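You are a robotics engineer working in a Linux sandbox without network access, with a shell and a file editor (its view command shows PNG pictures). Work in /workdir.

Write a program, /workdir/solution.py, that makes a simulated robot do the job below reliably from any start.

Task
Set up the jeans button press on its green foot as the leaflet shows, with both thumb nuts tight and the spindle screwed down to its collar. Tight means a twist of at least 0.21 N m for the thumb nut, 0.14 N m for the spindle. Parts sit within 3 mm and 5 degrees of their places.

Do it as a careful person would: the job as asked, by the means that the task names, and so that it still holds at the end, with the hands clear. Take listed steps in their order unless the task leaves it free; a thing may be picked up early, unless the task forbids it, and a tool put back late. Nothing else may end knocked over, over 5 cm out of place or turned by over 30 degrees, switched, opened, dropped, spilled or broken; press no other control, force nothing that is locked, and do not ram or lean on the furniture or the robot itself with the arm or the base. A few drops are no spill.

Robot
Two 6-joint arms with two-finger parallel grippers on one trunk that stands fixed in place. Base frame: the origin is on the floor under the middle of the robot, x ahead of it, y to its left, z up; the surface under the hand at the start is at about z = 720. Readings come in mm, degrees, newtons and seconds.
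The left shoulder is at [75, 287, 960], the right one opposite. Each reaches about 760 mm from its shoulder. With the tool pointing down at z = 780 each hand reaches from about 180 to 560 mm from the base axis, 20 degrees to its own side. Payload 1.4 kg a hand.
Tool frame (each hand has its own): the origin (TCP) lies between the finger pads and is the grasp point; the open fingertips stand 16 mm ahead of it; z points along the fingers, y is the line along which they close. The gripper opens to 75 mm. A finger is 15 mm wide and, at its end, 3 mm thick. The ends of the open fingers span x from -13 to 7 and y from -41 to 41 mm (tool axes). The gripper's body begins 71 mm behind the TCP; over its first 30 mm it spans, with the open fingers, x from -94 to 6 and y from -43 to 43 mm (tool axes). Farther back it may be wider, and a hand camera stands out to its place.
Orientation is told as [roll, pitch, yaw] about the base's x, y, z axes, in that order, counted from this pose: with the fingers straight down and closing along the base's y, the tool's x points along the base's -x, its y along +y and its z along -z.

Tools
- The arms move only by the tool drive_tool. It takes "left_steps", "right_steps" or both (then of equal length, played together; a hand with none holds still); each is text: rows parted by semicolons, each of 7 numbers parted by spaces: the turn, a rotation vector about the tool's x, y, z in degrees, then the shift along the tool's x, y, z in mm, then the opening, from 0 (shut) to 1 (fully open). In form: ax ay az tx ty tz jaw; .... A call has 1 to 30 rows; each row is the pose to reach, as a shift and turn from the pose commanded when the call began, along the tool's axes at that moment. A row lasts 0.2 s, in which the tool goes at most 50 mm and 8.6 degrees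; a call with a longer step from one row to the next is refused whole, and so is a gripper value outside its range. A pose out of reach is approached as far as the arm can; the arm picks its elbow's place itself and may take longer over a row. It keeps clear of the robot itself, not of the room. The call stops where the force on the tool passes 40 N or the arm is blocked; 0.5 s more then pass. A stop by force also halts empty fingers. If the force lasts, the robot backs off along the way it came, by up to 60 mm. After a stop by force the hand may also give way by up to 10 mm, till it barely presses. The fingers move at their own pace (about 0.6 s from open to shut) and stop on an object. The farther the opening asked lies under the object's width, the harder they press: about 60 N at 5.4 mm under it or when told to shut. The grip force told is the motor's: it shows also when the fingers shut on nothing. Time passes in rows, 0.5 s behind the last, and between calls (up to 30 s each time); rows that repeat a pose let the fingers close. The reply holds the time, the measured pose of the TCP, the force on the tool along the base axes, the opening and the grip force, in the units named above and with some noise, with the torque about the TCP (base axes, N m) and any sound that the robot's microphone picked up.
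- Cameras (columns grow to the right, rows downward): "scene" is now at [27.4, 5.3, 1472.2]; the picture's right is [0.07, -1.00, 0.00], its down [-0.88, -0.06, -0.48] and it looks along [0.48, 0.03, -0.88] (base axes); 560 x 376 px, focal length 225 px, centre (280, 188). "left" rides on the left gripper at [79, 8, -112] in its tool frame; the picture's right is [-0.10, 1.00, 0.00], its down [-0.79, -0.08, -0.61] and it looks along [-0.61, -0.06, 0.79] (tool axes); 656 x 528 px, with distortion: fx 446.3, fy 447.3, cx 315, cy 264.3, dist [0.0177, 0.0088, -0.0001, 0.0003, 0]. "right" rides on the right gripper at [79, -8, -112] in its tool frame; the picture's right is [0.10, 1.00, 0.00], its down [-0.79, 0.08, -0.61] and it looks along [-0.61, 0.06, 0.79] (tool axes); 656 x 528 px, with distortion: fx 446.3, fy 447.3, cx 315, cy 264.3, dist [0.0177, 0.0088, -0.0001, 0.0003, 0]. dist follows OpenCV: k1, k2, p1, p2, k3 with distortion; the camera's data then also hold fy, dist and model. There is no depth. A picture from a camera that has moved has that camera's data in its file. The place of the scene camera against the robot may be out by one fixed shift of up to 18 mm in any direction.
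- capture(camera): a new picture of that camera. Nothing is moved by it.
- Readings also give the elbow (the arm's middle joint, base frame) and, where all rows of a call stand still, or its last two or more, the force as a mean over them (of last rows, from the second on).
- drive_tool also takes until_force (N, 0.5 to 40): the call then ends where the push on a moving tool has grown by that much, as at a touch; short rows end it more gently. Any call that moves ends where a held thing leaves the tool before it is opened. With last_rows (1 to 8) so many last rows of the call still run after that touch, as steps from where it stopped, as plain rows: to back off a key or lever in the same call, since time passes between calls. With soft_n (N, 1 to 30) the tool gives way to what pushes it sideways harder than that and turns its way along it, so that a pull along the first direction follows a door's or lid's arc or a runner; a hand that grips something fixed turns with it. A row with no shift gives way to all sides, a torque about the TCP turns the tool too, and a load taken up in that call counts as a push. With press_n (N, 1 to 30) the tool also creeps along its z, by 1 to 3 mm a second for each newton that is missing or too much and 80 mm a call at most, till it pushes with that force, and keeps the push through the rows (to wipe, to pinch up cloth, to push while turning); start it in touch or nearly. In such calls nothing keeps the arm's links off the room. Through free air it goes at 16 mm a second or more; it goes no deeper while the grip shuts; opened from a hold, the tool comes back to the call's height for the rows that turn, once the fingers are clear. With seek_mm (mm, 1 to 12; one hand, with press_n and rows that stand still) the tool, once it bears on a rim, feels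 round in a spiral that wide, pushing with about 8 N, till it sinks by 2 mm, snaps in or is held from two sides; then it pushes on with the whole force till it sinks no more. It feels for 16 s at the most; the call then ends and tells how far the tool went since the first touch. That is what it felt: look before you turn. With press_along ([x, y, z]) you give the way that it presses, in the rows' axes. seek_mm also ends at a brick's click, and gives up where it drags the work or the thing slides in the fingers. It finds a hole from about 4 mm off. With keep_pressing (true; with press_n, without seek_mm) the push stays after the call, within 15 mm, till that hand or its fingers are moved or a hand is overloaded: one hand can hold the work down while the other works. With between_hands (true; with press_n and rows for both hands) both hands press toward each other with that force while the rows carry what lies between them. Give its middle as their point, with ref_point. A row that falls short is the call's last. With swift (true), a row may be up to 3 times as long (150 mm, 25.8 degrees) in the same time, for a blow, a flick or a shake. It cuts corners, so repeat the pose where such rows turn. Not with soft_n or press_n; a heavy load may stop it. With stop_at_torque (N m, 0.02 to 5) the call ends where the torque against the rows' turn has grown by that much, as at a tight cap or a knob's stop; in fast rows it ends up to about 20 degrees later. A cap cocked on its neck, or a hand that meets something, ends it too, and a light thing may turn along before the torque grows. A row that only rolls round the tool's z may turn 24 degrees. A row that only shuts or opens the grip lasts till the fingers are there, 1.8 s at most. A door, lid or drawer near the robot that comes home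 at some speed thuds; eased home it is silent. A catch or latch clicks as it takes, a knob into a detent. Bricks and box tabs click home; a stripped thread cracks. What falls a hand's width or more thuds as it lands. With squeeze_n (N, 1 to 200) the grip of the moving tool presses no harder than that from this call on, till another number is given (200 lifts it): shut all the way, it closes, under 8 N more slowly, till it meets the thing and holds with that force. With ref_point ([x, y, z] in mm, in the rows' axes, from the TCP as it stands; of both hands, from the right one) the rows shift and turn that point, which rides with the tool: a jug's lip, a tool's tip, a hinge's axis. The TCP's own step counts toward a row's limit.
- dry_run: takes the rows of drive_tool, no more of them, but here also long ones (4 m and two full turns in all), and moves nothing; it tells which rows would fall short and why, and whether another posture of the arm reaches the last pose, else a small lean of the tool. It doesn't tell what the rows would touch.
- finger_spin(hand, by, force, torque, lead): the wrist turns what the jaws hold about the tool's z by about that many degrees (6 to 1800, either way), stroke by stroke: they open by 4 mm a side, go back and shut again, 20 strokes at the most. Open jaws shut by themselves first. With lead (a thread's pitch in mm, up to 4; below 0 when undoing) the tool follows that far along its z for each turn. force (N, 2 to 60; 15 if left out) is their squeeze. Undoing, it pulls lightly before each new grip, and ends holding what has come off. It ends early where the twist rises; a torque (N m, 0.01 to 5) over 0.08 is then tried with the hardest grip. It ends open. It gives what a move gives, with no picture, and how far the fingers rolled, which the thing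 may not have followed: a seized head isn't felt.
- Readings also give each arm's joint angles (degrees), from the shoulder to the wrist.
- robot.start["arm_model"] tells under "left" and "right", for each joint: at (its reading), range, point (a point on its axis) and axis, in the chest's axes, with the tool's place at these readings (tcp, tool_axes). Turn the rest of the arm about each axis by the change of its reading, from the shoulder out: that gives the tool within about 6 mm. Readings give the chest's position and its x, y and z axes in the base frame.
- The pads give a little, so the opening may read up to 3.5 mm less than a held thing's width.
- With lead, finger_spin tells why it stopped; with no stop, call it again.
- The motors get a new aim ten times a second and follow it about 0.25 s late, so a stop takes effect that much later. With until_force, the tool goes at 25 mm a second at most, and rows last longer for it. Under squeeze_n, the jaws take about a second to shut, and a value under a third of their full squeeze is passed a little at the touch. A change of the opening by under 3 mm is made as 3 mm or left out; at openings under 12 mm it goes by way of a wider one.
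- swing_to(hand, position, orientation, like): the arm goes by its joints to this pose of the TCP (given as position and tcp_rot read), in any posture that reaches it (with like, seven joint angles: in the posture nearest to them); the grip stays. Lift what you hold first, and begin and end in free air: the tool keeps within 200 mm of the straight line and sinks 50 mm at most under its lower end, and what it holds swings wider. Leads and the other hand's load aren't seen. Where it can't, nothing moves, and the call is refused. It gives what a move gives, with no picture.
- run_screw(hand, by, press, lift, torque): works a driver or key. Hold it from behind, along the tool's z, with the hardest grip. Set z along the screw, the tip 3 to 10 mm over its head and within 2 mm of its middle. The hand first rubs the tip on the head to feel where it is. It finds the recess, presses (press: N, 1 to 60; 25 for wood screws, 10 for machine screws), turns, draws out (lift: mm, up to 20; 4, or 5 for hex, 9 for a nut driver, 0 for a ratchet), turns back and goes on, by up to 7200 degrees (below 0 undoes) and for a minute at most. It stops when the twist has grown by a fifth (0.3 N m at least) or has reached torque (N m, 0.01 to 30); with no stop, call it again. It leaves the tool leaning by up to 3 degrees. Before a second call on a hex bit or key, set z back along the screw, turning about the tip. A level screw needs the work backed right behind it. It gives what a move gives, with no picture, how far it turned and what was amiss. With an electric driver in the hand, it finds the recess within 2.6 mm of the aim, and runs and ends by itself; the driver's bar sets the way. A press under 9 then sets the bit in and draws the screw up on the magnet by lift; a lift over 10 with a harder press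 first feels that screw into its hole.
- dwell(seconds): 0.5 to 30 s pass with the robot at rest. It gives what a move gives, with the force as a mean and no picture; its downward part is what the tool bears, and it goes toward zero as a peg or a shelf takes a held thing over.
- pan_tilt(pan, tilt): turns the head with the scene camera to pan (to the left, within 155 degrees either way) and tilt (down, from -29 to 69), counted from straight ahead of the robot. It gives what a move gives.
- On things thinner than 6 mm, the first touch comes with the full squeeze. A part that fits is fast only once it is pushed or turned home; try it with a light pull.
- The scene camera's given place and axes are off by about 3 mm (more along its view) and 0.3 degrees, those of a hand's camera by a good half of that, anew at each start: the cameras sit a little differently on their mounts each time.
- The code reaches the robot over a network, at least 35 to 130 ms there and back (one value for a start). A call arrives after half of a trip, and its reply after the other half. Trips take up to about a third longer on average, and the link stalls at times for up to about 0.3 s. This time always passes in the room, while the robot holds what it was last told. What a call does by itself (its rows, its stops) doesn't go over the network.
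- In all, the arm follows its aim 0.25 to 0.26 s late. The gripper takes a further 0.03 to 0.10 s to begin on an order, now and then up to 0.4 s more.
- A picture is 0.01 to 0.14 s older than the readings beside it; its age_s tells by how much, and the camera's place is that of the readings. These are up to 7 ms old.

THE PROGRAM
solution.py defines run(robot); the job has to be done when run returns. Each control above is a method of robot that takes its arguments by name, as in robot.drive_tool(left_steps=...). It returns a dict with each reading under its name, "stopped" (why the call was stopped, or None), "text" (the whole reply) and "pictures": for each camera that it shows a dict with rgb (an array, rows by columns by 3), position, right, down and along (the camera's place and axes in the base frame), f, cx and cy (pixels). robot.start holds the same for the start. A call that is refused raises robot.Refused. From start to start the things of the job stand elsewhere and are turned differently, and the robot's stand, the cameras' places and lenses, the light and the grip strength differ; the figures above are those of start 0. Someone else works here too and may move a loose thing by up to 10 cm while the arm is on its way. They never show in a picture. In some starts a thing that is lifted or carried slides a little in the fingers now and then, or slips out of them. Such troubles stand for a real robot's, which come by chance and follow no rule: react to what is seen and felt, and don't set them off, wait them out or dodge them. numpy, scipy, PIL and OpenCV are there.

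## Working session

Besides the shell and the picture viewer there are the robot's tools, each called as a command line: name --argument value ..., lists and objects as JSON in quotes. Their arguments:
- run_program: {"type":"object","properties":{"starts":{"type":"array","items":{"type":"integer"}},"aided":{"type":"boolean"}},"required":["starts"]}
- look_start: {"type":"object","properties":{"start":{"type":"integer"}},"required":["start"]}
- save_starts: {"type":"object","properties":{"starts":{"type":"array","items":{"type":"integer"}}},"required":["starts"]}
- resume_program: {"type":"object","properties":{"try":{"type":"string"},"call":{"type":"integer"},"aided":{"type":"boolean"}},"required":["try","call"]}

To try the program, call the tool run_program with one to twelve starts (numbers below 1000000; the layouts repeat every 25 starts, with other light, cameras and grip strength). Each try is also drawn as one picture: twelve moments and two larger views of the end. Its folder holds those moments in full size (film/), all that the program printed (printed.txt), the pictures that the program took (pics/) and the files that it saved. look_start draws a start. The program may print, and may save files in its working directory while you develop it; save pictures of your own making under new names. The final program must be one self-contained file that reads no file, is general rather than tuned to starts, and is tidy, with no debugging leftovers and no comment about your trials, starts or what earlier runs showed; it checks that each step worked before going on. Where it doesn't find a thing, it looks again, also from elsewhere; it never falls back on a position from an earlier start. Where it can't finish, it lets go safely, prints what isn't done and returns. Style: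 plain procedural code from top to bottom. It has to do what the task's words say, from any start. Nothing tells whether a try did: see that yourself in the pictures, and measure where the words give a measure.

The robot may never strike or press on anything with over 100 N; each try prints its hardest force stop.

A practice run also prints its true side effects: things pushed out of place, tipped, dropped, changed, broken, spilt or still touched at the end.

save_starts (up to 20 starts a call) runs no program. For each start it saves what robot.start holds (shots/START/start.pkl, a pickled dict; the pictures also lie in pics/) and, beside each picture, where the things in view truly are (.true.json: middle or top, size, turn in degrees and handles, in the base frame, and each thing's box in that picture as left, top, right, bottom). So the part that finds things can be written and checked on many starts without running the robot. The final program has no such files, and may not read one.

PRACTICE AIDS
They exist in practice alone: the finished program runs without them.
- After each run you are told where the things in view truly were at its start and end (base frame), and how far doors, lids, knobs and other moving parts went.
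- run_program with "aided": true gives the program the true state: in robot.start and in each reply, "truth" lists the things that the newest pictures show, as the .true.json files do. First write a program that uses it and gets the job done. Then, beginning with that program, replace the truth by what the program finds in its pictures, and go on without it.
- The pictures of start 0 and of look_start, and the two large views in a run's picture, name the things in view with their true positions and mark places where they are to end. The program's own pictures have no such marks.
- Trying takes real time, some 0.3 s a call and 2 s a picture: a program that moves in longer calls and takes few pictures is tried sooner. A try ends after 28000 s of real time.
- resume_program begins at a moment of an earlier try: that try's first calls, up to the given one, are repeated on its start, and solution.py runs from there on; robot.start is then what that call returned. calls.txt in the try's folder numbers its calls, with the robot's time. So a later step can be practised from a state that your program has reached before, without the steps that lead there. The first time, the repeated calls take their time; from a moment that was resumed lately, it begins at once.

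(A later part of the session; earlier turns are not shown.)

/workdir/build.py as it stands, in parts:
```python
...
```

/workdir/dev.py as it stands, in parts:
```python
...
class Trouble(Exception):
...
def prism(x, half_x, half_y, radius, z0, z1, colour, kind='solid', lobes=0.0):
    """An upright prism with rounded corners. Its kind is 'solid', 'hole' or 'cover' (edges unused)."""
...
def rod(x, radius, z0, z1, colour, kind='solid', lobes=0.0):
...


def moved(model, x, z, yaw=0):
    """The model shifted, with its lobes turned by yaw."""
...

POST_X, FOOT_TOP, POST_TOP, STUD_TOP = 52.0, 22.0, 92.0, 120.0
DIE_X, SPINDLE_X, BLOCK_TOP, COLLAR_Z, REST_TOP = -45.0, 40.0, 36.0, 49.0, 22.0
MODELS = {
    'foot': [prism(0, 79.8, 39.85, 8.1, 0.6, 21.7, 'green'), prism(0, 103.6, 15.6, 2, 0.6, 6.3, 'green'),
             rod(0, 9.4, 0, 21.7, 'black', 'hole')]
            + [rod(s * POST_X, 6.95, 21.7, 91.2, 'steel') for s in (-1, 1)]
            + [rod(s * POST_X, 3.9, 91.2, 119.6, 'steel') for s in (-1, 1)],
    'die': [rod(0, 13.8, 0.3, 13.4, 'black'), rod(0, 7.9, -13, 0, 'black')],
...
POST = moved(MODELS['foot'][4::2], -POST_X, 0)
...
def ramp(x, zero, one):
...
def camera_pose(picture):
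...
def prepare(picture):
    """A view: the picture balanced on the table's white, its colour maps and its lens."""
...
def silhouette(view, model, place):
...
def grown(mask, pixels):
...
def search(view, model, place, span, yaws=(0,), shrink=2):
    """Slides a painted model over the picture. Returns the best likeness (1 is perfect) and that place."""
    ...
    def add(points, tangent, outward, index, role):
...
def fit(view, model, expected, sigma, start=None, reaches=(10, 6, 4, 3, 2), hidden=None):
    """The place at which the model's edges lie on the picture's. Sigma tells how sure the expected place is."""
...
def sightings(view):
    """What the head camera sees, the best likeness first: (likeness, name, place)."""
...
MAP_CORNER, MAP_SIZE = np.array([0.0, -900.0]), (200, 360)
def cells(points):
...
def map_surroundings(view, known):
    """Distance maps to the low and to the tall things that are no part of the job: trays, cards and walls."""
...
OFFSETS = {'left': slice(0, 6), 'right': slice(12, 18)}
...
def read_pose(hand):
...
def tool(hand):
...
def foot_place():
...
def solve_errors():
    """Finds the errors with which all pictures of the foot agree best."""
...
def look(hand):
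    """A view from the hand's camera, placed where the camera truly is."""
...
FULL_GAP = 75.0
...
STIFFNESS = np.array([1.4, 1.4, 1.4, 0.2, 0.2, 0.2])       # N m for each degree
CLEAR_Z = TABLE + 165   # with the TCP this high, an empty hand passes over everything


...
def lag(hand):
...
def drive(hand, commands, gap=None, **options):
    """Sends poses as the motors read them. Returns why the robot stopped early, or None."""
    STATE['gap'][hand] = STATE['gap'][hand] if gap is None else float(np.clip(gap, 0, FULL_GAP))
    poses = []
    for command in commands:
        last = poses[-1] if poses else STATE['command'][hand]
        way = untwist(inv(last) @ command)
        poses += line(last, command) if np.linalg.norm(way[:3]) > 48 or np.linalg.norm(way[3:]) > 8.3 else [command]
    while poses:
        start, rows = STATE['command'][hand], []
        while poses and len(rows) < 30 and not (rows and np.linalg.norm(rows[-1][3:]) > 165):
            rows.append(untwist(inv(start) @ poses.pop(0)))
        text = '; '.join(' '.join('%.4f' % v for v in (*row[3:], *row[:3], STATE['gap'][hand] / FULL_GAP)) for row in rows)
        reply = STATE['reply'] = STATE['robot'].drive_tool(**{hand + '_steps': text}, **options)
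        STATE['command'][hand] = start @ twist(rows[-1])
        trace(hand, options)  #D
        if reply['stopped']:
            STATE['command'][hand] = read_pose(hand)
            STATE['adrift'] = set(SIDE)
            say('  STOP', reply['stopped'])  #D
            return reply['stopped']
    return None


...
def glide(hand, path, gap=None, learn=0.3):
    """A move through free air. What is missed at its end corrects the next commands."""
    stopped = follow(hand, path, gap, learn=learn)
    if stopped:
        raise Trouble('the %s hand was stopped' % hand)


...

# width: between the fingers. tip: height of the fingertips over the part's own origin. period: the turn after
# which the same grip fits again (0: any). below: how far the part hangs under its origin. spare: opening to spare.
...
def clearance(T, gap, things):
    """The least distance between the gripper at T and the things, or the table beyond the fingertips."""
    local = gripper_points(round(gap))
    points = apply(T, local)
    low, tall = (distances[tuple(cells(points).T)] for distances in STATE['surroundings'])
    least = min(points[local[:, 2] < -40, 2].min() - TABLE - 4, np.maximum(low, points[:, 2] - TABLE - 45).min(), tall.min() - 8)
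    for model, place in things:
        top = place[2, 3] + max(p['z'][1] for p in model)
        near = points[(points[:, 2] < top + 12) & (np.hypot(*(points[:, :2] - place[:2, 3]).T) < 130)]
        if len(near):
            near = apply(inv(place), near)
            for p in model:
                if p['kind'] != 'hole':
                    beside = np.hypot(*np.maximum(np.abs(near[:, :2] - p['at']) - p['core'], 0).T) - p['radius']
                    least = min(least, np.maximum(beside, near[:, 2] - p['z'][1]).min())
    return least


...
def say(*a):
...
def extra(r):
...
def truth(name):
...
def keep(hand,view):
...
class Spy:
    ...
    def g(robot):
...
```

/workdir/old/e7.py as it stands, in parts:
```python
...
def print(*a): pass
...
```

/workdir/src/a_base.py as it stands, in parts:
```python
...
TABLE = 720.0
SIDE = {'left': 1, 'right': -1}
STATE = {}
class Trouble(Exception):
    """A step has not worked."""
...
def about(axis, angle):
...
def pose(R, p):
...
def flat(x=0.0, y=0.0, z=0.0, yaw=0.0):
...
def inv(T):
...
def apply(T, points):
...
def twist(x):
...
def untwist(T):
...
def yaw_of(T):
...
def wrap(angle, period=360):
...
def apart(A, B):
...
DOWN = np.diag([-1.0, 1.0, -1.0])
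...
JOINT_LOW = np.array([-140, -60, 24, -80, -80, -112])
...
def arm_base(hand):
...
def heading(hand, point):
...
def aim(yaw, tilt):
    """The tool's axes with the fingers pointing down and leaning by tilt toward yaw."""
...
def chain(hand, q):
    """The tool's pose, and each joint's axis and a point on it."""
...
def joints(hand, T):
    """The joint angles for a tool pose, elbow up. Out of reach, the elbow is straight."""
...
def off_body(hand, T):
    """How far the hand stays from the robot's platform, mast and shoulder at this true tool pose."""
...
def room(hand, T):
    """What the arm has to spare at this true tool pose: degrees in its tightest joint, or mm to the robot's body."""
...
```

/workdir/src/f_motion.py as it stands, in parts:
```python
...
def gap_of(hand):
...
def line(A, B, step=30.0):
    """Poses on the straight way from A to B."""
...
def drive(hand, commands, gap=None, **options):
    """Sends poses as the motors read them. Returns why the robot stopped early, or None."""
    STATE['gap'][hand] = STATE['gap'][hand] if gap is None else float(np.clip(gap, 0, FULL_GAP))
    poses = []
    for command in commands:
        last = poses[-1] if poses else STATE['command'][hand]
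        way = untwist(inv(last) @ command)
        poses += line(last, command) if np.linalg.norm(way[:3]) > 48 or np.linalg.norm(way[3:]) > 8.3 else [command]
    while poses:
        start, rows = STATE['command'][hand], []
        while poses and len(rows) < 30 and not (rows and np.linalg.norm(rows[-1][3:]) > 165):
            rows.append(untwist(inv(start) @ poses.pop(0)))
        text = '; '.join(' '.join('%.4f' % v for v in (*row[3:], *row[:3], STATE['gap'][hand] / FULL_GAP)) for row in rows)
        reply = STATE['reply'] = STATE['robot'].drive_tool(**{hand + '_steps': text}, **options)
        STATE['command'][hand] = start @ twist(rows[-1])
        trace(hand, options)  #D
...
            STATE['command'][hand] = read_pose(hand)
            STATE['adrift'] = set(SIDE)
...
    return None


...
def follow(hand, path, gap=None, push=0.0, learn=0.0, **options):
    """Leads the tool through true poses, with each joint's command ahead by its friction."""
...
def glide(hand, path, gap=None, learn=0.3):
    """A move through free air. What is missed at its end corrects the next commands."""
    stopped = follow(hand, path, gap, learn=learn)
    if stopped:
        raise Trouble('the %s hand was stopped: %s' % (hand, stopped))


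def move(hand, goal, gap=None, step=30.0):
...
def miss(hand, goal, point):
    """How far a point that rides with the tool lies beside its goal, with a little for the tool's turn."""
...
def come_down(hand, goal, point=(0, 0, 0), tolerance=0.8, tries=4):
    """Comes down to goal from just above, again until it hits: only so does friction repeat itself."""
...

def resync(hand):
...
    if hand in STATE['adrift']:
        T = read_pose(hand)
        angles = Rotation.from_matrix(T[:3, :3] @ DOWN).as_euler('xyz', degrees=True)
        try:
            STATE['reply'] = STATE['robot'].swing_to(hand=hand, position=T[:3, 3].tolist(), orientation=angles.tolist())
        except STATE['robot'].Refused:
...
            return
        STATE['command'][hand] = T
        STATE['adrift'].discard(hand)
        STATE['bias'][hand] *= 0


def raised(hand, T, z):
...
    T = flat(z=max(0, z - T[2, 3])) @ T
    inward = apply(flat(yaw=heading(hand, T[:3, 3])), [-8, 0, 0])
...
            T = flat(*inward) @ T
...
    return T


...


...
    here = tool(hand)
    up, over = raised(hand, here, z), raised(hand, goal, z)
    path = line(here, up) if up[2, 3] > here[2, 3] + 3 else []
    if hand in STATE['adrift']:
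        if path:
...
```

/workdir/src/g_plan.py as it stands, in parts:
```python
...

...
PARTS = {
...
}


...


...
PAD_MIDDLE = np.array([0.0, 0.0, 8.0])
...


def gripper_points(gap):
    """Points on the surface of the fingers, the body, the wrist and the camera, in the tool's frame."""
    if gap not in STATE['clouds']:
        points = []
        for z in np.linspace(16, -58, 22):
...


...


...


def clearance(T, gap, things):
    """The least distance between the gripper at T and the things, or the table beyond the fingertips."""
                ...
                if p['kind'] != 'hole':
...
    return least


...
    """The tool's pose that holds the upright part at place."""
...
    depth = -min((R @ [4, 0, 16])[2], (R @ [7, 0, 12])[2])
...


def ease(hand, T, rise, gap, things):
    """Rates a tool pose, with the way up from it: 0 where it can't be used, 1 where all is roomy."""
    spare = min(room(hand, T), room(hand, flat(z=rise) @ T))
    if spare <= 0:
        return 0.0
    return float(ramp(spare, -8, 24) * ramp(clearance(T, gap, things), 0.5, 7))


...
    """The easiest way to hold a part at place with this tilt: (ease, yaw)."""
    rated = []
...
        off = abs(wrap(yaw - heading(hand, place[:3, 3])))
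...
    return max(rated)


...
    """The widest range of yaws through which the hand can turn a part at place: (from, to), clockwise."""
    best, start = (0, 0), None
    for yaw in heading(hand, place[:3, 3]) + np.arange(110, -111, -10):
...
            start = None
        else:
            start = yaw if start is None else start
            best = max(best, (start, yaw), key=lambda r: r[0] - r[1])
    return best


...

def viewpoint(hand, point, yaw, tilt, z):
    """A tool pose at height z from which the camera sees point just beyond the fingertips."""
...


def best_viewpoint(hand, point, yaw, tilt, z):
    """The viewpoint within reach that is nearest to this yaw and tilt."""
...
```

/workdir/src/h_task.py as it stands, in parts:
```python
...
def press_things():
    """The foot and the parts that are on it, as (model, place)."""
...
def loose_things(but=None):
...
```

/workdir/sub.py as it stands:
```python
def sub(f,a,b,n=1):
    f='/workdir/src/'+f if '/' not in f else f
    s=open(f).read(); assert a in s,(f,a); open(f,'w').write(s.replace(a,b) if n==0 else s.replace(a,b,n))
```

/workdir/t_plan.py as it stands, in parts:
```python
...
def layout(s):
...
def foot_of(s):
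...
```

```bash
cd /workdir
python3 - <<'E'
from sub import sub
f='src/f_motion.py'
sub(f,"""        if reply['stopped']:
            STATE['command'][hand] = read_pose(hand)
            STATE['adrift'] = set(SIDE)
            say('  STOP', reply['stopped'])  #D
            return reply['stopped']
""","""        if reply['stopped'] or 'short by' in reply['text']:
            STATE['command'][hand] = read_pose(hand)
            STATE['adrift'] = set(SIDE)
            say('  STOP', reply['stopped'], extra(reply)[:170])  #D
            return reply['stopped'] or 'a pose was out of reach'
""")
sub(f,"""        raise Trouble('the %s hand was stopped' % hand)""","""        raise Trouble('the %s hand was stopped: %s' % (hand, stopped))""")
s=open(f).read(); i=s.index('def resync(hand)')
s=s[:i]+'''def resync(hand):
    """After a stop the commanded pose is unknown, so it is set anew. Only in free air."""
    if hand in STATE['adrift']:
        T = read_pose(hand)
        angles = Rotation.from_matrix(T[:3, :3] @ DOWN).as_euler('xyz', degrees=True)
        try:
            STATE['reply'] = STATE['robot'].swing_to(hand=hand, position=T[:3, 3].tolist(), orientation=angles.tolist())
        except STATE['robot'].Refused:
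            say('  swing refused')  #D
            return
        STATE['command'][hand] = T
        STATE['adrift'].discard(hand)
        STATE['bias'][hand] *= 0


def raised(hand, T, z):
    """The pose at height z or above, shifted as far as the reach and the robot's body demand."""
    T = flat(z=max(0, z - T[2, 3])) @ T
    inward = apply(flat(yaw=heading(hand, T[:3, 3])), [-8, 0, 0])
    for _ in range(15):
        if joints(hand, T)[2] < JOINT_LOW[2] + 6:
            T = flat(*inward) @ T
        elif off_body(hand, T) < 20:
            T = flat(x=6) @ T
    return T


def clear_height():
    """With the TCP this high, an empty hand passes over everything."""
    return TABLE + (245 if 'spindle' in fitted_names() else 170)


def travel(hand, goal, gap=None, higher=0.0):
    """Goes up, over by the joints and down to the goal."""
    z = clear_height() + higher
    here = tool(hand)
    up, over = raised(hand, here, z), raised(hand, goal, z)
    path = line(here, up) if up[2, 3] > here[2, 3] + 3 else []
    if hand in STATE['adrift']:
        if path:
            follow(hand, path)
        resync(hand)
        up = raised(hand, tool(hand), z)
        path = line(tool(hand), up)
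    a, b = joints(hand, up), joints(hand, over)
    count = int(np.ceil(max(np.abs(b - a).max() / 5, np.linalg.norm(up[:3, 3] - over[:3, 3]) / 35, 1)))
    for share in np.arange(1, count + 1) / count:
        path.append(raised(hand, chain(hand, a + (b - a) * share)[0], z - 5))
    if over[2, 3] > goal[2, 3] + 1:
        path += line(over, goal)
    glide(hand, path, gap)


def park(hand):
    """Takes the hand out of the head camera's view and the other hand's way."""
    rest = pose(aim(0, 25), [300, 340 * SIDE[hand], 1090])
    if np.linalg.norm(tool(hand)[:3, 3] - rest[:3, 3]) > 40:
        travel(hand, rest, higher=40)
        STATE['adrift'].add(hand)


def set_fingers(hand, gap, squeeze=None):
    options = {} if squeeze is None else dict(squeeze_n=squeeze)
    drive(hand, [STATE['command'][hand]] * 2, gap, **options)
'''
s=s.replace("CLEAR_Z = TABLE + 165   # with the TCP this high, an empty hand passes over everything\n","")
open(f,'w').write(s)

# ---- planning
f='src/g_plan.py'
s=open(f).read()
i=s.index('# width: between'); j=s.index('def gripper_points')
s=s[:i]+'''# below: how far the part hangs under its origin. period: the turn after which it looks the same (0: any).
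# rims: the heights over its seat at which it has to find a hole or a post. pitch: of its thread.
PARTS = {
    'die': dict(below=13, period=0, squeeze=200, mass=0.08, rims=(13,)),
    'sleeve': dict(below=0, period=0, squeeze=15, mass=0.02, rims=(98, 70)),
    'plate': dict(below=12, period=180, squeeze=200, mass=0.5, rims=(62, 34)),
    'bridge': dict(below=0, period=180, squeeze=200, mass=0.55, rims=(28,)),
    'nut': dict(below=0, period=0, squeeze=30, mass=0.07, rims=(10,), pitch=1.25),
    'spindle': dict(below=45, period=60, squeeze=200, mass=0.12, rims=(45,), pitch=1.75),
}


def grip(name, width, tip, period=0, shift=0.0, roll=0.0):
    """A way to hold a part: its width there, the fingertips' height over its origin, the turn after which the
    grip fits again, how far it lies toward the part's near end and how far the tool leans sideways."""
    return dict(name=name, width=width, tip=tip, period=period, shift=shift, roll=roll)


GRIPS = {g['name']: g for g in (grip('die', 28, 3), grip('sleeve', 26, 23), grip('plate', 32, 0, 180),
                                grip('bridge', 32, 4, 180), grip('nut', 28, 5.5), grip('spindle', 43, 22, 60))}
# These only serve to fetch a part that lies too far for the usual grip.
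FAR_GRIPS = [grip('bridge', 28, 19), grip('plate', 32, 0, 180, shift=48), grip('plate', 32, 0, 180, shift=57),
             grip('plate', 35, 1.5, 180, roll=24), grip('plate', 35, 1.5, 180, roll=-24), grip('sleeve', 26, 28, shift=4)]
PAD_MIDDLE = np.array([0.0, 0.0, 8.0])
SPARE_GAP = 18.0
TILTS = range(5, 56, 5)


'''+s[j:]
i=s.index('def grip_pose'); j=s.index('def viewpoint(')
s=s[:i]+'''def grip_pose(how, place, yaw, tilt):
    """The tool's pose that holds the upright part at place."""
    R = aim(0, tilt)
    depth = -min((R @ [4, 0, 16])[2], (R @ [7, 0, 12])[2])
    T = pose(R, [-how['shift'] - (R @ PAD_MIDDLE)[0], 0, how['tip'] + depth])
    middle = flat(z=7)
    return flat(*place[:3, 3], yaw) @ middle @ pose(about(0, how['roll']), [0, 0, 0]) @ inv(middle) @ T


def ease(hand, T, rise, gap, things):
    """Rates a tool pose, with the way up from it: 0 where it can't be used, 1 where all is roomy."""
    spare = min(room(hand, T), room(hand, flat(z=rise) @ T))
    if spare <= 0:
        return 0.0
    return float(ramp(spare, -8, 24) * ramp(clearance(T, gap, things), 0.5, 7))


def best_yaw(hand, how, place, tilt, rise, spare_gap, things):
    """The easiest way to hold a part at place with this tilt: (ease, yaw)."""
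    rated = []
    for yaw in yaw_of(place) + np.arange(0, 360, how['period'] or 10):
        off = abs(wrap(yaw - heading(hand, place[:3, 3])))
        rating = ease(hand, grip_pose(how, place, yaw, tilt), rise, how['width'] + spare_gap, things) if off < 135 else 0
        rated.append((rating * (1 - off / 600), yaw))
    return max(rated)


def stroke_range(hand, how, place, tilt, rise, things):
    """The widest range of yaws through which the hand can turn a part at place: (from, to), clockwise."""
    best, start = (0, 0), None
    for yaw in heading(hand, place[:3, 3]) + np.arange(110, -111, -10):
        if ease(hand, grip_pose(how, place, yaw, tilt), rise, how['width'] + 14, things) < 0.3:
            start = None
        else:
            start = yaw if start is None else start
            best = max(best, (start, yaw), key=lambda r: r[0] - r[1])
    return best


def ways_to_seat(name, seat):
    """With which hands and tilts the part can be put on its seat: {(hand, tilt): (ease, yaw)}."""
    how, rise, things = GRIPS[name], PARTS[name]['rims'][0] + 5, press_things() + loose_things()
    seat, ways = foot_place() @ seat, {}
    for hand in SIDE:
        for tilt in TILTS:
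            if 'pitch' in PARTS[name]:
                first, last = stroke_range(hand, how, seat, tilt, rise, things)
                ways[hand, tilt] = (float(ramp(first - last, 30, 200)), first)
            else:
                ways[hand, tilt] = best_yaw(hand, how, flat(z=3) @ seat, tilt, rise, 5, things)
    return {key: way for key, way in ways.items() if way[0] > 0}


def plan_grip(how, place, ways):
    """The best of these ways for a part that lies at place: its hand, tilt and yaws. None if there is none."""
    things = press_things() + loose_things(but=place)
    best = dict(ease=0.0)
    for (hand, tilt), (putting, seat_yaw) in sorted(ways.items(), key=lambda way: -way[1][0]):
        putting *= 1 - abs(tilt - 15) / 120
        if putting > best['ease']:
            taking, yaw = best_yaw(hand, how, place, tilt, PARTS[how['name']]['below'] + 25, SPARE_GAP, things)
            if taking * putting > best['ease']:
                best = dict(ease=taking * putting, name=how['name'], how=how, hand=hand, tilt=tilt, yaw=yaw, seat_yaw=seat_yaw)
    return best if best['ease'] else None


def free_spots(name):
    """Places on the table with room around them for this part, those within easy reach of both hands first."""
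    need = 105 if PARTS[name]['period'] == 180 else 55
    spots = np.array([(x, y, TABLE) for x in range(290, 560, 20) for y in range(-400, 401, 20)], float)
    spare = np.minimum(STATE['surroundings'][0][tuple(cells(spots).T)], distance_to(spots, press_things() + loose_things()))
    cost = np.hypot(spots[:, 0] - 360, spots[:, 1] / 2) + 6 * np.maximum(need - spare, 0)
    return [flat(*spots[i, :2], TABLE + PARTS[name]['below']) for i in np.argsort(cost) if spare[i] > need - 25]


def plan_relay(name, place, ways):
    """A way to bring a part to a spot on the table from which one of these ways works. None if there is none."""
    anyhow = {(hand, tilt): (1.0, 0.0) for hand in SIDE for tilt in TILTS}
    plans = [plan_grip(how, place, anyhow) for how in [GRIPS[name]] + FAR_GRIPS if how['name'] == name]
    things = press_things() + loose_things(but=place)
    for plan in sorted(filter(None, plans), key=lambda p: -p['ease'] * (3 if p['how'] is GRIPS[name] else 1)):
        hand, how = plan['hand'], plan['how']
        held = inv(grip_pose(how, place, plan['yaw'], plan['tilt'])) @ place
        spots = [spot for spot in free_spots(name) if apart(spot, flat(*arm_base(hand))) < 540]
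        for spot in spots[:40:4]:
            for yaw in heading(hand, spot[:3, 3]) + np.array([0, -30, 30, -60, 60, -90, 90]):
                T = grip_pose(how, spot, yaw, plan['tilt'])
                if ease(hand, T, 40, how['width'] + SPARE_GAP, things) > 0.6:
                    onward = plan_grip(GRIPS[name], T @ held, ways)
                    if onward and onward['ease'] > 0.5 * max(way[0] for way in ways.values()):
                        return dict(plan, spot=T @ held, seat_yaw=yaw)
    return None


'''+s[j:]
s=s.replace('''def clearance(T, gap, things):''','''def beside(points, p):
    """How far points lie to the side of a prism."""
    return np.hypot(*np.maximum(np.abs(points[:, :2] - p['at']) - p['core'], 0).T) - p['radius']


def distance_to(points, things):
    return np.min([beside(apply(inv(place), points), p) for model, place in things for p in model], axis=0)


def clearance(T, gap, things):''')
s=s.replace('''                    beside = np.hypot(*np.maximum(np.abs(near[:, :2] - p['at']) - p['core'], 0).T) - p['radius']
                    least = min(least, np.maximum(beside, near[:, 2] - p['z'][1]).min())''','''                    least = min(least, np.maximum(beside(near, p), near[:, 2] - p['z'][1]).min())''')
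open(f,'w').write(s)
E
cp src/h_task.py old/h_task_018.py
```

```text
(no output)
```

```bash
cd /workdir && rm src/h_task.py && cat > src/h_find.py <<'E'


# ---------------------------------------------------------------- what stands where

KIT = {'bridge': 1, 'sleeve': 2, 'nut': 2, 'full block': 1, 'plate on rest': 1}
HEAD_POSES = ((0, 58), (22, 52), (-22, 52), (0, 66))


def fitted_names():
    return [name for name, _ in STATE['fitted']]


def press_things():
    """The foot and the parts that are on it, as (model, place)."""
    foot = foot_place()
    return [(MODELS['foot'], foot)] + [(MODELS[name], foot @ seat) for name, seat in STATE['fitted']]


def loose_things(but=None):
    """The things on the table as (model, place), but for the part at one place."""
    return [(MODELS[name], place) for _, name, place in STATE['loose']
            if but is None or apart(place, but) > 15 or 'block' in name]


def head_view(pan, tilt):
    for hand in SIDE:
        park(hand)
    if STATE['head'] != (pan, tilt):
        STATE['reply'], STATE['head'] = STATE['robot'].pan_tilt(pan=pan, tilt=tilt), (pan, tilt)
    view = prepare(STATE['robot'].capture(camera='scene')['pictures']['scene'])
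    view['camera'] = STATE['head shift'] @ view['camera']
    keep('scene', view)  #D
    return view


def best_kit(seen):
    """The likeliest sightings of the things that are not yet on the press."""
    seen = [s for s in seen if np.abs(apply(inv(foot_place()), s[2][:3, 3])[:2] / [100, 50]).max() > 1]
    return [s for name, count in KIT.items() for s in [s for s in seen if s[1] == name][:count - fitted_names().count(name)]]


def survey(wanted):
    """Notes the loose things that the head camera sees, and returns the places of the wanted ones."""
    for pan, tilt in HEAD_POSES:
        STATE['loose'] = best_kit(sightings(head_view(pan, tilt))) + STATE['set down']
        say('survey', *['%s %.2f %s' % (n[:6], l, T[:2, 3].round()) for l, n, T in STATE['loose']])  #D
        places = [place for _, name, place in STATE['loose'] if name == wanted]
        if places:
            return places
    raise Trouble('it is nowhere to be seen')


def see_foot(hand, first):
    """Measures the foot with the hand's camera and adds that to the calibration."""
    view = look(hand)
    _, place = search(view, MODELS['foot'], foot_place(), 120 if first else 40, (-6, 0, 6) if first else (0,), 4)
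    found = fit(view, MODELS['foot'], place, [30, 30, 30, 8, 8, 8], reaches=(20, 14, 10, 6, 4, 3, 2))
    say('  foot', hand, round(found['share'], 2), found['good'], untwist(inv(foot_place()) @ found['place']))  #D
    if found['share'] < 0.5 or found['good'] < 80:
        return False
    STATE['foot views'].append((hand, view['joints'] - STATE['errors'][OFFSETS[hand]],
                                inv(view['camera']) @ found['place'], found['info']))
    solve_errors()
    return True


def calibrate(hand):
    """Looks at the foot from several sides, which tells where the hand and its camera truly are."""
    good = 0
    for swing, tilt, higher in ((0, 15, 30), (-35, 35, 0), (-75, 10, 0), (-20, 0, 20), (35, 35, 0), (75, 10, 0),
                                (0, 25, 60), (-50, 20, 60), (50, 20, 60), (0, 35, 20)):
        middle = apply(foot_place(), [0, 0, 25])
        T = best_viewpoint(hand, middle, heading(hand, middle) + swing, tilt, clear_height() + higher)
        if T is not None and good < 6:
            try:
                travel(hand, T, FULL_GAP)
            except Trouble:
                continue
            good += see_foot(hand, good == 0)
    park(hand)
    if good < 3:
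        raise Trouble('the %s camera does not make out the foot' % hand)


def find_foot():
    for pan, tilt in HEAD_POSES:
        view = head_view(pan, tilt)
        seen = sightings(view)
        feet = [place for _, name, place in seen if name == 'foot']
        if feet:
            break
    else:
        raise Trouble('the foot is nowhere to be seen')
    STATE['foot'] = feet[0]
    kit = [(MODELS['foot'], STATE['foot'])] + [(MODELS[name], place) for _, name, place in best_kit(seen)]
    STATE['surroundings'] = map_surroundings(view, kit)
    for hand in SIDE:
        calibrate(hand)
    STATE['head shift'] = flat(*(foot_place()[:2, 3] - STATE['foot'][:2, 3]))
    view['camera'] = STATE['head shift'] @ view['camera']
    STATE['surroundings'] = map_surroundings(view, [(model, STATE['head shift'] @ place) for model, place in kit])
    say('errors', STATE['errors'], 'foot', foot_place()[:3, 3])  #D
E
cat > src/i_take.py <<'E'


# ---------------------------------------------------------------- taking a part

# What a part is seen as while it waits in its holder: for the head camera, for the hand's, and its place in it.
HOLDERS = {'die': ('full block', 'full block', flat(DIE_X, 0, BLOCK_TOP)),
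           'spindle': ('full block', 'block with spindle', flat(SPINDLE_X, 0, COLLAR_Z, 30)),
           'plate': ('plate on rest', 'plate on rest', flat(z=REST_TOP))}


def holder(name):
    return HOLDERS[name] if name in HOLDERS and name not in STATE['taken'] else (name, name, flat())


def hiding(view, place, things):
    """The mask of the view, widened by the things that stand between the camera and place."""
    hidden = view['hidden'].copy()
    eye = view['camera']
    for model, where in things:
        if apart(where, place) > 40 and apart(where, eye) < apart(place, eye) and apply(inv(eye), where[:3, 3])[2] > 90:
            hidden |= grown(silhouette(view, model, where), 3)
    return hidden


def locate(hand, name, expected, span):
    """Measures the place of a thing that stands on the table near where it is expected."""
    view = look(hand)
    model, is_round = MODELS[name], name in ('sleeve', 'nut', 'die')
    likeness, start = search(view, model, expected, span, (0,) if is_round else (-8, -4, 0, 4, 8), 2 if is_round else 4)
    hidden = hiding(view, start, press_things() + loose_things(but=expected))
    found = fit(view, model, start, [8, 8, 2.5, 0.3, 0.3, 0.01 if is_round else 5], reaches=(12, 8, 6, 4, 3, 2), hidden=hidden)
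    say('  locate', name, round(likeness, 2), round(found['share'], 2), found['good'], found['place'][:3, 3], untwist(inv(expected) @ found['place']))  #D
    if likeness < 0.5 or found['share'] < 0.4 or found['good'] < 25:
        raise Trouble('it is not where it was seen')
    return found['place']


def holds(plan):
    return STATE['gap'][plan['hand']] == 0 and abs(gap_of(plan['hand']) - plan['how']['width'] + 1) < 5.5


def in_hand(view, plan, sigma):
    """Measures how the part lies in the tool's frame, also after it has slid."""
    if not holds(plan):
        raise Trouble('it is not in the fingers')
    name, held = plan['name'], plan['held']
    place = view['tool'] @ held
    hidden = view['hidden'].copy()
    for post in (foot_place() @ flat(side * POST_X) for side in (-1, 1)):
        if 20 < apart(post, place) and apart(post, view['camera']) < apart(place, view['camera']):
            hidden |= grown(silhouette(view, POST, post), 5) * (apply(inv(view['camera']), apply(post, [0, 0, 110]))[2] > 25)
    turning = sigma * (0.7 if PARTS[name]['period'] else 0.01)
    best = fit(view, MODELS[name], place, [sigma] * 3 + [0.7 * sigma] * 2 + [turning], reaches=(8, 6, 4, 3, 2), hidden=hidden)
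    if best['share'] < 0.6:
        for drop, pivot in ((3, 0), (7, 0), (11, 0), (15, 0), (0, 6), (0, -6), (7, 6), (7, -6), (0, 14), (0, -14)):
            start = flat(z=-drop) @ view['tool'] @ twist([0, 0, 0, 0, pivot, 0]) @ held
            found = fit(view, MODELS[name], start, [3, 3, 3, 3, 3, turning], reaches=(12, 8, 6, 4, 3, 2), hidden=hidden)
            if found['good'] > 1.15 * best['good'] + 5:
                best = found
    plan['held'] = inv(view['tool']) @ best['place']
    say('  in hand', name, round(best['share'], 2), best['good'], untwist(inv(held) @ plan['held']), 'y', plan['held'][1, 3].round(1))  #D


def pick_up(plan, place, attempt):
    """Looks at the part from near by, grips it and lifts it. Notes its pose in the tool's frame."""
    name, hand, how = plan['name'], plan['hand'], plan['how']
    _, seen_as, inside = holder(name)
    swing = (0, 25, -25)[attempt % 3]
    T = best_viewpoint(hand, apply(place, [0, 0, 15]), plan['yaw'] + swing, 5, clear_height())
    if T is None:
        raise Trouble('no hand can look at it')
    travel(hand, T, FULL_GAP)
    place = locate(hand, seen_as, place, 60)
    things = press_things() + loose_things(but=place @ inside)
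    rating, plan['yaw'] = best_yaw(hand, how, place @ inside, plan['tilt'], PARTS[name]['below'] + 25, SPARE_GAP, things)
    goal = grip_pose(how, place @ inside, plan['yaw'], plan['tilt'])
    if room(hand, goal) < -6:
        raise Trouble('it is out of reach')
    travel(hand, raised(hand, goal, goal[2, 3] + 42), higher=-25)
    place = locate(hand, seen_as, place, 24) @ inside
    if how['period']:
        plan['yaw'] = yaw_of(place) + how['period'] * round((plan['yaw'] - yaw_of(place)) / how['period'])
    goal = grip_pose(how, place, plan['yaw'], plan['tilt'])
    move(hand, flat(z=22) @ goal, how['width'] + SPARE_GAP)
    come_down(hand, goal, PAD_MIDDLE, 1.2)
    if np.linalg.norm(tool(hand)[:3, 3] - goal[:3, 3]) > 5:
        raise Trouble('the fingers did not get round it')
    set_fingers(hand, 0, PARTS[name]['squeeze'])
    plan['held'] = inv(tool(hand)) @ place
    say('  gripped', gap_of(hand), STATE['reply'][hand + '_gripper_force'], untwist(inv(goal) @ tool(hand)))  #D
    if not holds(plan):
        raise Trouble('the fingers shut beside it')
    STATE['plan'], STATE['load'][hand], STATE['set down'] = plan, PARTS[name]['mass'], []
    move(hand, flat(z=PARTS[name]['below'] + 22) @ tool(hand), step=8)
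    STATE['taken'].add(name)
    in_hand(look(hand), plan, 2)


def take(name, seat, attempt):
    """Picks the part up so that it can go on its seat. One that lies badly is first set down elsewhere."""
    for _ in range(2):
        wanted, _, inside = holder(name)
        places = survey(wanted)
        ways = ways_to_seat(name, seat)
        plans = [(plan_grip(GRIPS[name], place @ inside, ways), place) for place in places]
        if not any(plan for plan, _ in plans) and name != 'spindle':
            plans = [(plan_relay(name, place @ inside, ways), place) for place in places]
        if not any(plan for plan, _ in plans):
            break
        plan, place = max((pair for pair in plans if pair[0]), key=lambda pair: pair[0]['ease'])
        say('plan', {k: v for k, v in plan.items() if k not in ('how', 'spot')}, *([list(plan['how'].values()), plan['spot'][:2, 3]] if 'spot' in plan else []))  #D
        pick_up(plan, place, attempt)
        if 'spot' not in plan:
            plan['seat'] = seat
            return plan
        set_down(plan, plan['spot'])
    raise Trouble('no hand can take it to its place')
E
cat > src/j_put.py <<'E'


# ---------------------------------------------------------------- putting a part on the press

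PROBES = [(0, 0), (0, 0)] + [(r * np.cos(a), r * np.sin(a)) for r in (1.3, 2.4) for a in np.radians([0, 144, 288, 72, 216])]


def covers(name, seat):
    return [dict(p, kind='cover') for p in moved(MODELS[name], seat[0, 3], seat[2, 3]) if p['kind'] != 'hole']


def see_press(view, plan, place, sigma):
    """Measures where the foot shows in this view, past the part at place."""
    name, foot = plan['name'], plan['foot']
    model = MODELS['foot'] + [p for fitted, seat in STATE['fitted'] for p in covers(fitted, seat)]
    shadow = grown(silhouette(view, MODELS[name], place), 4)
    top = (inv(foot) @ place)[2, 3] + MODELS[name][0]['z'][1]
    if name in ('plate', 'sleeve') and top < STUD_TOP - 4:
        for side in (-1, 1):
            shadow &= ~grown(silhouette(view, [rod(side * POST_X, 4, top + 3, STUD_TOP, 'steel')], foot), 5)
    found = fit(view, model, foot, [sigma] * 3 + [0.12, 0.12, 0.15], reaches=(8, 6, 4, 3, 2), hidden=view['hidden'] | shadow)
    say('  press', round(found['share'], 2), found['good'], untwist(inv(foot) @ found['place']))  #D
    if found['share'] > 0.45:
        plan['foot'] = found['place']


def holding_at(plan, yaw=None):
    """The tool's pose with which the held part is on its seat."""
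    seat, held = plan['foot'] @ plan['seat'], plan['held']
    turn_by = (plan['seat_yaw'] if yaw is None else yaw) - yaw_of(seat @ inv(held))
    if PARTS[plan['name']]['period'] == 180:
        turn_by = 180 * round(turn_by / 180)
    return seat @ flat(yaw=turn_by) @ inv(held)


def rise_of(plan):
    """How high the held part is over its seat."""
    return (inv(plan['foot'] @ plan['seat']) @ tool(plan['hand']) @ plan['held'])[2, 3]


def measure(plan, sigma):
    view = look(plan['hand'])
    in_hand(view, plan, 1)
    see_press(view, plan, view['tool'] @ plan['held'], sigma)


def carry(plan, goal):
    """Takes the held part over everything to a pose of the tool."""
    travel(plan['hand'], goal, higher=PARTS[plan['name']]['below'] + plan['how']['tip'])


def bring(plan, rise):
    """Carries the part to a place over its seat from which the hand's camera sees the posts."""
    plan['foot'] = foot_place()
    over = flat(z=rise + 14) @ holding_at(plan)
    aside = over[:2, 1] * 34 * (PARTS[plan['name']]['period'] == 180)
    views = [flat(*(side * aside)) @ over for side in (1, -1)]
    carry(plan, raised(plan['hand'], max(views, key=lambda T: room(plan['hand'], T)), 0))
    measure(plan, 2)


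def line_up(plan, rise, offset=(0, 0)):
    """Holds the part at rise over its seat, in line with it."""
    hand = plan['hand']
    for _ in range(3):
        tip = apply(plan['held'], [0, 0, -PARTS[plan['name']]['below']])
        come_down(hand, flat(*offset, rise) @ holding_at(plan), tip, 0.7, 3)
        measure(plan, 0.7)
        goal = flat(*offset, rise) @ holding_at(plan)
        tip = apply(plan['held'], [0, 0, -PARTS[plan['name']]['below']])
        say('   lined', apply(tool(hand), tip) - apply(goal, tip))  #D
        if miss(hand, goal, tip) < 0.9:
            return
    if miss(hand, goal, tip) > 4:
        raise Trouble('it does not come in line with its place')


def sink(plan, rise):
    """Goes straight down toward rise over the seat, in short steps. Returns whether the way was free."""
    hand, command, start = plan['hand'], STATE['command'][plan['hand']], rise_of(plan)
    count = int(np.ceil((start - rise) / 5))
    for depth in (start - rise) * np.arange(1, count + 1) / count:
        stopped = drive(hand, line(STATE['command'][hand], flat(z=-depth) @ command, 2.5))
        if stopped:
            raise Trouble(stopped)
        if rise_of(plan) > start - depth + 4.5:
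            say('  blocked at', rise_of(plan), 'behind', rise_of(plan) - start + depth, (tool(hand) @ plan['held'])[:2, 3] - (plan['foot'] @ plan['seat'])[:2, 3], STATE['reply'][hand + '_wrist_force'])  #D
            return False
    say('  sunk', rise_of(plan), (tool(hand) @ plan['held'])[:2, 3] - (plan['foot'] @ plan['seat'])[:2, 3], STATE['reply'][hand + '_wrist_force'])  #D
    return True


def let_go(plan, spare_gap):
    """Takes the push off the part, opens the fingers and lifts them clear of it."""
    hand = plan['hand']
    STATE['load'][hand] = 0.0
    follow(hand, [tool(hand)])
    set_fingers(hand, plan['how']['width'] + spare_gap)
    STATE['plan'] = None
    move(hand, raised(hand, tool(hand), tool(hand)[2, 3] + 25), step=10)


def set_down(plan, spot):
    """Stands the held part on the table."""
    plan.update(foot=spot, seat=flat())
    carry(plan, flat(z=30) @ holding_at(plan))
    in_hand(look(plan['hand']), plan, 2)
    come_down(plan['hand'], flat(z=8) @ holding_at(plan), tolerance=3, tries=2)
    sink(plan, -12)
    place = tool(plan['hand']) @ plan['held']
    let_go(plan, SPARE_GAP)
    if plan['name'] not in KIT:
        STATE['set down'] = [(1.0, plan['name'], flat(*place[:2, 3], spot[2, 3], yaw_of(place)))]
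    look(plan['hand'])  #D
    say('  TRUE', truth(plan['name']))  #D


def seen_on_seat(plan, rise=0.0):
    """Measures with the empty hand's camera how the part lies against its seat."""
    view = look(plan['hand'])
    model, seat = MODELS[plan['name']], plan['foot'] @ plan['seat']
    see_press(view, plan, flat(z=rise) @ seat, 1)
    seat = plan['foot'] @ plan['seat']
    if PARTS[plan['name']]['period'] == 180:
        sigma = [1.5, 1.5, 4, 2, 2, 1.5]
    else:
        sigma = [1.5, 1.5, 4, 2, 2, 0.01]
    found = fit(view, model, flat(z=rise) @ seat, sigma, reaches=(10, 8, 6, 4, 3, 2))
    say('  seen', plan['name'], round(found['share'], 2), found['good'], untwist(inv(seat) @ found['place']), 'TRUE', [t for t in truth(plan['name']) if np.hypot(*(t[0][:2] - seat[:2, 3])) < 30])  #D
    return inv(seat) @ found['place'], found['share']


def put_on(plan):
    """Lowers the held part into its hole or over its posts, feeling round where it meets a rim, and lets go."""
    rims = PARTS[plan['name']]['rims']
    bring(plan, rims[0] + 4)
    for rim in rims:
        for offset in PROBES:
            line_up(plan, rim + 4, offset)
            if sink(plan, rim - 11) or rise_of(plan) < rim - 6:
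                break
        else:
            raise Trouble('it does not go into its place')
    for _ in range(3):
        sink(plan, -9)
        measure(plan, 0.5)
        if rise_of(plan) < 2.5:
            break
        line_up(plan, rise_of(plan) + 3)
    else:
        raise Trouble('it sticks short of its place')
    let_go(plan, 5)
    seen_on_seat(plan)
E
cat > src/k_screw.py <<'E'


# ---------------------------------------------------------------- screwing

def arc(plan, start, end, rise, pitch=0.0, step=7.5):
    """Tool poses that turn about the thread's axis from one yaw to another."""
    yaws = np.linspace(start, end, int(np.ceil(abs(end - start) / step)) + 1)[1:]
    return [flat(z=rise + pitch * (yaw - start) / 360) @ holding_at(plan, yaw) for yaw in yaws]


def rep(plan, tag):  #D
    h = plan['hand']; r = STATE['reply']  #D
    say(tag, 'rise', rise_of(plan), 'xy', (tool(h) @ plan['held'])[:2, 3] - (plan['foot'] @ plan['seat'])[:2, 3], 'lag', lag(h), 'T', r[h + '_torque'][2], 'F', r[h + '_wrist_force'][2], 'gap', gap_of(h), r[h + '_gripper_force'])  #D


def start_thread(plan):
    """Sets the held part on its thread and turns it till a light pull doesn't take it off."""
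    hand, part = plan['hand'], PARTS[plan['name']]
    rim = part['rims'][0]
    first, last = stroke_range(hand, plan['how'], foot_place() @ plan['seat'], plan['tilt'], rim + 5, press_things())
    bring(plan, rim + 4)
    for offset in PROBES:
        line_up(plan, rim + 4, offset)
        sink(plan, -5)
        rep(plan, 'set')  #D
        follow(hand, arc(plan, first, last, rise_of(plan), part['pitch']), push=4)
        rep(plan, 'turned')  #D
        rise = rise_of(plan)
        follow(hand, line(tool(hand), flat(z=8) @ tool(hand), 2))
        rep(plan, 'pulled')  #D
        if rise_of(plan) < rise + 4.5:
            follow(hand, [flat(z=rise - rise_of(plan)) @ tool(hand)])
            measure(plan, 0.5)
            return first, last
        move(hand, flat(z=rim + 12) @ holding_at(plan, last))
        glide(hand, arc(plan, last, first, rim + 12))
    raise Trouble('its thread does not take')


def screw_on(plan):
    hand, part = plan['hand'], PARTS[plan['name']]
    first, last = start_thread(plan)
    rise = rise_of(plan)
    STATE['load'][hand] = 0.0
    for _ in range(14):
        set_fingers(hand, plan['how']['width'] + 14)
        rise = seen_on_seat(plan, rise)[0][2, 3]
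        glide(hand, arc(plan, last, first, rise))
        if rise < 0.8:
            raise Trouble('enough')
        set_fingers(hand, 0, 12)
        follow(hand, arc(plan, first, last, rise, part['pitch']))
        rep(plan, 'turned')  #D
        rise += part['pitch'] * (last - first) / 360
E
cat > src/l_run.py <<'E'


# ---------------------------------------------------------------- the job

STEPS = [('die', flat(z=FOOT_TOP)), ('sleeve', flat(-POST_X, 0, FOOT_TOP)), ('sleeve', flat(POST_X, 0, FOOT_TOP)),
         ('plate', flat(z=FOOT_TOP + 36)), ('bridge', flat(z=POST_TOP)), ('nut', flat(-POST_X, 0, POST_TOP + 18)),
         ('nut', flat(POST_X, 0, POST_TOP + 18)), ('spindle', flat(z=POST_TOP + 26))]


def start_state(robot):
    STATE.clear()
    STATE.update({'robot': robot, 'reply': robot.start, 'errors': np.zeros(28), 'foot views': [], 'head shift': flat(),
                  'head': None, 'adrift': set(SIDE), 'clouds': {}, 'fitted': [], 'loose': [], 'set down': [],
                  'taken': set(), 'plan': None})
    STATE['command'] = {hand: read_pose(hand) for hand in SIDE}
    STATE['mount'] = {hand: inv(read_pose(hand)) @ camera_pose(robot.start['pictures'][hand]) for hand in SIDE}
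    STATE['gap'] = {hand: FULL_GAP for hand in SIDE}
    STATE['load'] = {hand: 0.0 for hand in SIDE}
    STATE['bias'] = {hand: np.zeros(6) for hand in SIDE}


def fit_part(name, seat):
    plan = take(name, seat, 0)
    if 'pitch' in PARTS[name]:
        screw_on(plan)
    else:
        put_on(plan)
    STATE['fitted'].append((name, seat))


def run(robot):
    start_state(robot)
    find_foot()
    for name, seat in STEPS:
        fit_part(name, seat)
E
python3 build.py && cat > t_plan2.py <<'E'
from t_plan import *
import time
for s in map(int,sys.argv[1:]) if len(sys.argv)>1 else range(25):
    STATE.update(errors=np.zeros(28),clouds={},fitted=[],foot=foot_of(s),surroundings=[np.full(MAP_SIZE,500.)]*2,taken=set())
    th,g=layout(s); d,sp=g('cup die')[0],g('spindle')[0]; way=(sp[:3,3]-d[:3,3])/85
    B=flat(*(d[:3,3]+45*way),np.degrees(np.arctan2(way[1],way[0])))
    STATE['loose']=[(1,'bridge',T) for T in g('bridge')]+[(1,'sleeve',T) for T in g('spring sleeve')]+[(1,'nut',T) for T in g('thumb nut')]+[(1,'full block',B)]+[(1,'plate on rest',T) for T in g('punch plate')]
    out='%2d'%s
    for name,seat,_ in STEPS:
        seen_as,_,inside=holder(name); c=[x for x in STATE['loose'] if x[1]==seen_as]
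        if not c: continue
        ways=ways_to_seat(name,seat)
        ps=[(plan_grip(GRIPS[name],x[2]@inside,ways),x) for x in c]
        if not any(p for p,_ in ps): ps=[(plan_relay(name,x[2]@inside,ways),x) for x in c]
        p,x=max(ps,key=lambda p:(p[0] or {'ease':0})['ease'])
        out+=' %s:%s'%(name[:3],'%s%d/%.2f'%(p['hand'][0],p['tilt'],p['ease']) if p else 'NONE')
        if p and 'spot' in p: out+='[%d,%d,%d>%s]'%(p['how']['width'],p['how']['shift'],p['how']['roll'],p['spot'][:2,3].round())
        if p and best_viewpoint(p['hand'],apply(x[2],[0,0,15]),p['yaw'],5,890) is None: out+='NOVIEW'
        if name!='die': STATE['loose']=[y for y in STATE['loose'] if y is not x]
        STATE['fitted'].append((name,seat))
    print(out,flush=True)
E
time (python3 t_plan2.py 5 6 10 14 18 19 > v/p1.txt & python3 t_plan2.py 20 23 24 4 17 11 > v/p2.txt; wait); cat v/p1.txt v/p2.txt
```

```text
1513 linesTraceback (most recent call last):
  File "/workdir/t_plan2.py", line 18, in <module>
    if p and best_viewpoint(p['hand'],apply(x[2],[0,0,15]),p['yaw'],5,890) is None: out+='NOVIEW'
             ~~~~~~~~~~~~~~^^^^^^^^^^^^^^^^^^^^^^^^^^^^^^^^^^^^^^^^^^^^^^^
  File "/workdir/dev.py", line 1002, in best_viewpoint
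    T = viewpoint(hand, point, y, t, z)
  File "/workdir/dev.py", line 991, in viewpoint
    seat = STATE['mount'][hand]
           ~~~~~^^^^^^^^^
KeyError: 'mount'
Traceback (most recent call last):
  File "/workdir/t_plan2.py", line 18, in <module>
    if p and best_viewpoint(p['hand'],apply(x[2],[0,0,15]),p['yaw'],5,890) is None: out+='NOVIEW'
             ~~~~~~~~~~~~~~^^^^^^^^^^^^^^^^^^^^^^^^^^^^^^^^^^^^^^^^^^^^^^^
  File "/workdir/dev.py", line 1002, in best_viewpoint
    T = viewpoint(hand, point, y, t, z)
  File "/workdir/dev.py", line 991, in viewpoint
    seat = STATE['mount'][hand]
           ~~~~~^^^^^^^^^
KeyError: 'mount'

real	0m1.458s
user	0m2.336s
sys	0m0.133s
```

run_program --starts '[0]' --aided true

```text
start 0: the program ran to its end; ended at 545 s after 430 calls; force stops 0; side effects: none; picture: runs/028_start0/film.png
truly, at the start (base frame, mm): cup die middle [437.0, -98.0, 756.0], turned -97.0 degrees; punch plate middle [431.0, 342.0, 743.0], turned -79.0 degrees; bridge middle [257.0, 10.0, 733.0], turned 108.0 degrees; spring sleeve middle [541.0, 149.0, 738.0], turned 28.0 degrees; spring sleeve middle [396.0, 216.0, 738.0], turned -64.0 degrees; thumb nut middle [375.0, -266.0, 728.0], turned -21.0 degrees; thumb nut middle [299.0, -253.0, 728.0], turned 111.0 degrees; spindle middle [426.0, -183.0, 765.0], turned -97.0 degrees; die block middle [431.0, -143.0, 738.0], turned -97.0 degrees; scrap tray middle [417.0, -425.0, 737.0], turned -90.0 degrees; plate rest middle [431.0, 342.0, 731.0], turned -79.0 degrees
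truly, at the end (base frame, mm): punch plate middle [416.0, 50.0, 779.0], turned 90.0 degrees; bridge middle [417.0, 50.0, 825.0], turned 90.0 degrees; thumb nut middle [374.0, -262.0, 728.0], turned -16.0 degrees; thumb nut middle [299.0, -253.0, 728.0], turned 111.0 degrees; spindle middle [425.0, -182.0, 765.0], turned -97.0 degrees; die block middle [430.0, -143.0, 738.0], turned -97.0 degrees; scrap tray middle [417.0, -425.0, 737.0], turned -90.0 degrees; plate rest middle [430.0, 341.0, 731.0], turned -79.0 degrees; grader base middle [407.0, -650.0, 795.0], turned -90.0 degrees
375 477]    lined [ 0.7  1.7 -0.3]
[378 482]     down 2 [ 0.5 -1.7  1.5] 0.53
[380 483]   in hand bridge 0.67 147 [-0.1 -0.   0.  -0.1 -0.2 -0. ] y 0.5
[380 483]   press 1.0 40 [-0.5  1.   0.2 -0.   0.  -0.1]
[380 483]    lined [ 1.7 -1.1  1.5]
[383 489]     down 2 [-1.3  0.7 -0.9] 0.59
[385 490]   in hand bridge 0.68 150 [ 0.1 -0.   0.   0.   0.1 -0. ] y 0.6
[385 490]   press 1.0 42 [-0.2 -0.5  0.3  0.   0.  -0. ]
[385 490]    lined [-1.9  1.1 -1.2]
[387 492]   blocked at 29.24 behind 7.65 [-1.  1.] [3.8, -3.9, 2.5]
[390 497]     down 2 [ 0.3 -0.8  3.3] 0.48
[392 498]   in hand bridge 0.67 149 [ 0.  -0.  -0.  -0.1 -0.1 -0. ] y 0.6
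[392 498]   press 1.0 41 [ 0.4  0.2 -0.4  0.  -0.  -0. ]
[392 498]    lined [ 0.5 -1.1  3.6]
[395 504]     down 2 [0.1 0.4 1.1] 0.39
[397 505]   in hand bridge 0.7 153 [ 0.  -0.  -0.  -0.   0.1 -0. ] y 0.6
[397 505]   press 1.0 41 [ 0.4 -0.3 -0.2  0.  -0.   0.1]
[397 505]    lined [-0.3  0.2  1.2]
[401 509]   sunk 16.84 [ 1.  -0.1] [4.5, -3.5, -3.8]
[407 515]   blocked at -1.09 behind 7.91 [1.3 1. ] [0.6, -0.1, 2.7]
[409 516]   in hand bridge 0.65 134 [-0.2  0.  -0.1  0.  -0.  -0. ] y 0.5
[409 516]   press 0.95 70 [ 0.1 -0.3 -0.6  0.   0.   0. ]
[414 521]   press 0.99 75 [-0.2 -0.6  1.5  0.   0.   0. ]
[414 521]   seen bridge 0.61 158 [ 1.1  0.1  0.8 -0.1  0.1 -0.3] TRUE [([417.0, 50.0, 825.0], 90.0, 0)]
[416 526] survey nut 0.93 [ 286. -249.] nut 0.92 [ 365. -261.] full b 0.89 [ 419. -138.] plate  0.73 [423. 348.]
[416 526] plan {'ease': 0.99, 'name': 'nut', 'hand': 'right', 'tilt': 15, 'yaw': 0.0, 'seat_yaw': 141.14}
[420 532]   locate nut 0.89 0.9 107 [ 363.7 -262.2  719.7] [-0.9 -1.2 -0.3 -0.   0.  -0. ]
[423 536]   locate nut 0.92 0.9 105 [ 362.7 -263.   719.7] [-1.  -0.9 -0.  -0.   0.   0. ]
[426 541]     down 1 [-0.7  0.4 -1.3] 0.38
[427 543]   gripped 26.9 27.4 [ 1.1  0.7  1.  -0.2  0.   0.5]
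Traceback (most recent call last):
  File "solution.py", line 1509, in g
    try: f(Spy(robot))
         ~^^^^^^^^^^^^
  File "solution.py", line 1467, in run
    fit_part(name, seat)
    ~~~~~~~~^^^^^^^^^^^^
  File "solution.py", line 1455, in fit_part
    plan = take(name, seat, 0)
  File "solution.py", line 1220, in take
    pick_up(plan, place, attempt)
    ~~~~~~~^^^^^^^^^^^^^^^^^^^^^^
  File "solution.py", line 1204, in pick_up
    in_hand(look(hand), plan, 2)
    ~~~~~~~^^^^^^^^^^^^^^^^^^^^^
  File "solution.py", line 1153, in in_hand
    raise Trouble('it is not in the fingers')
<run_path>.Trouble: it is not in the fingers
```

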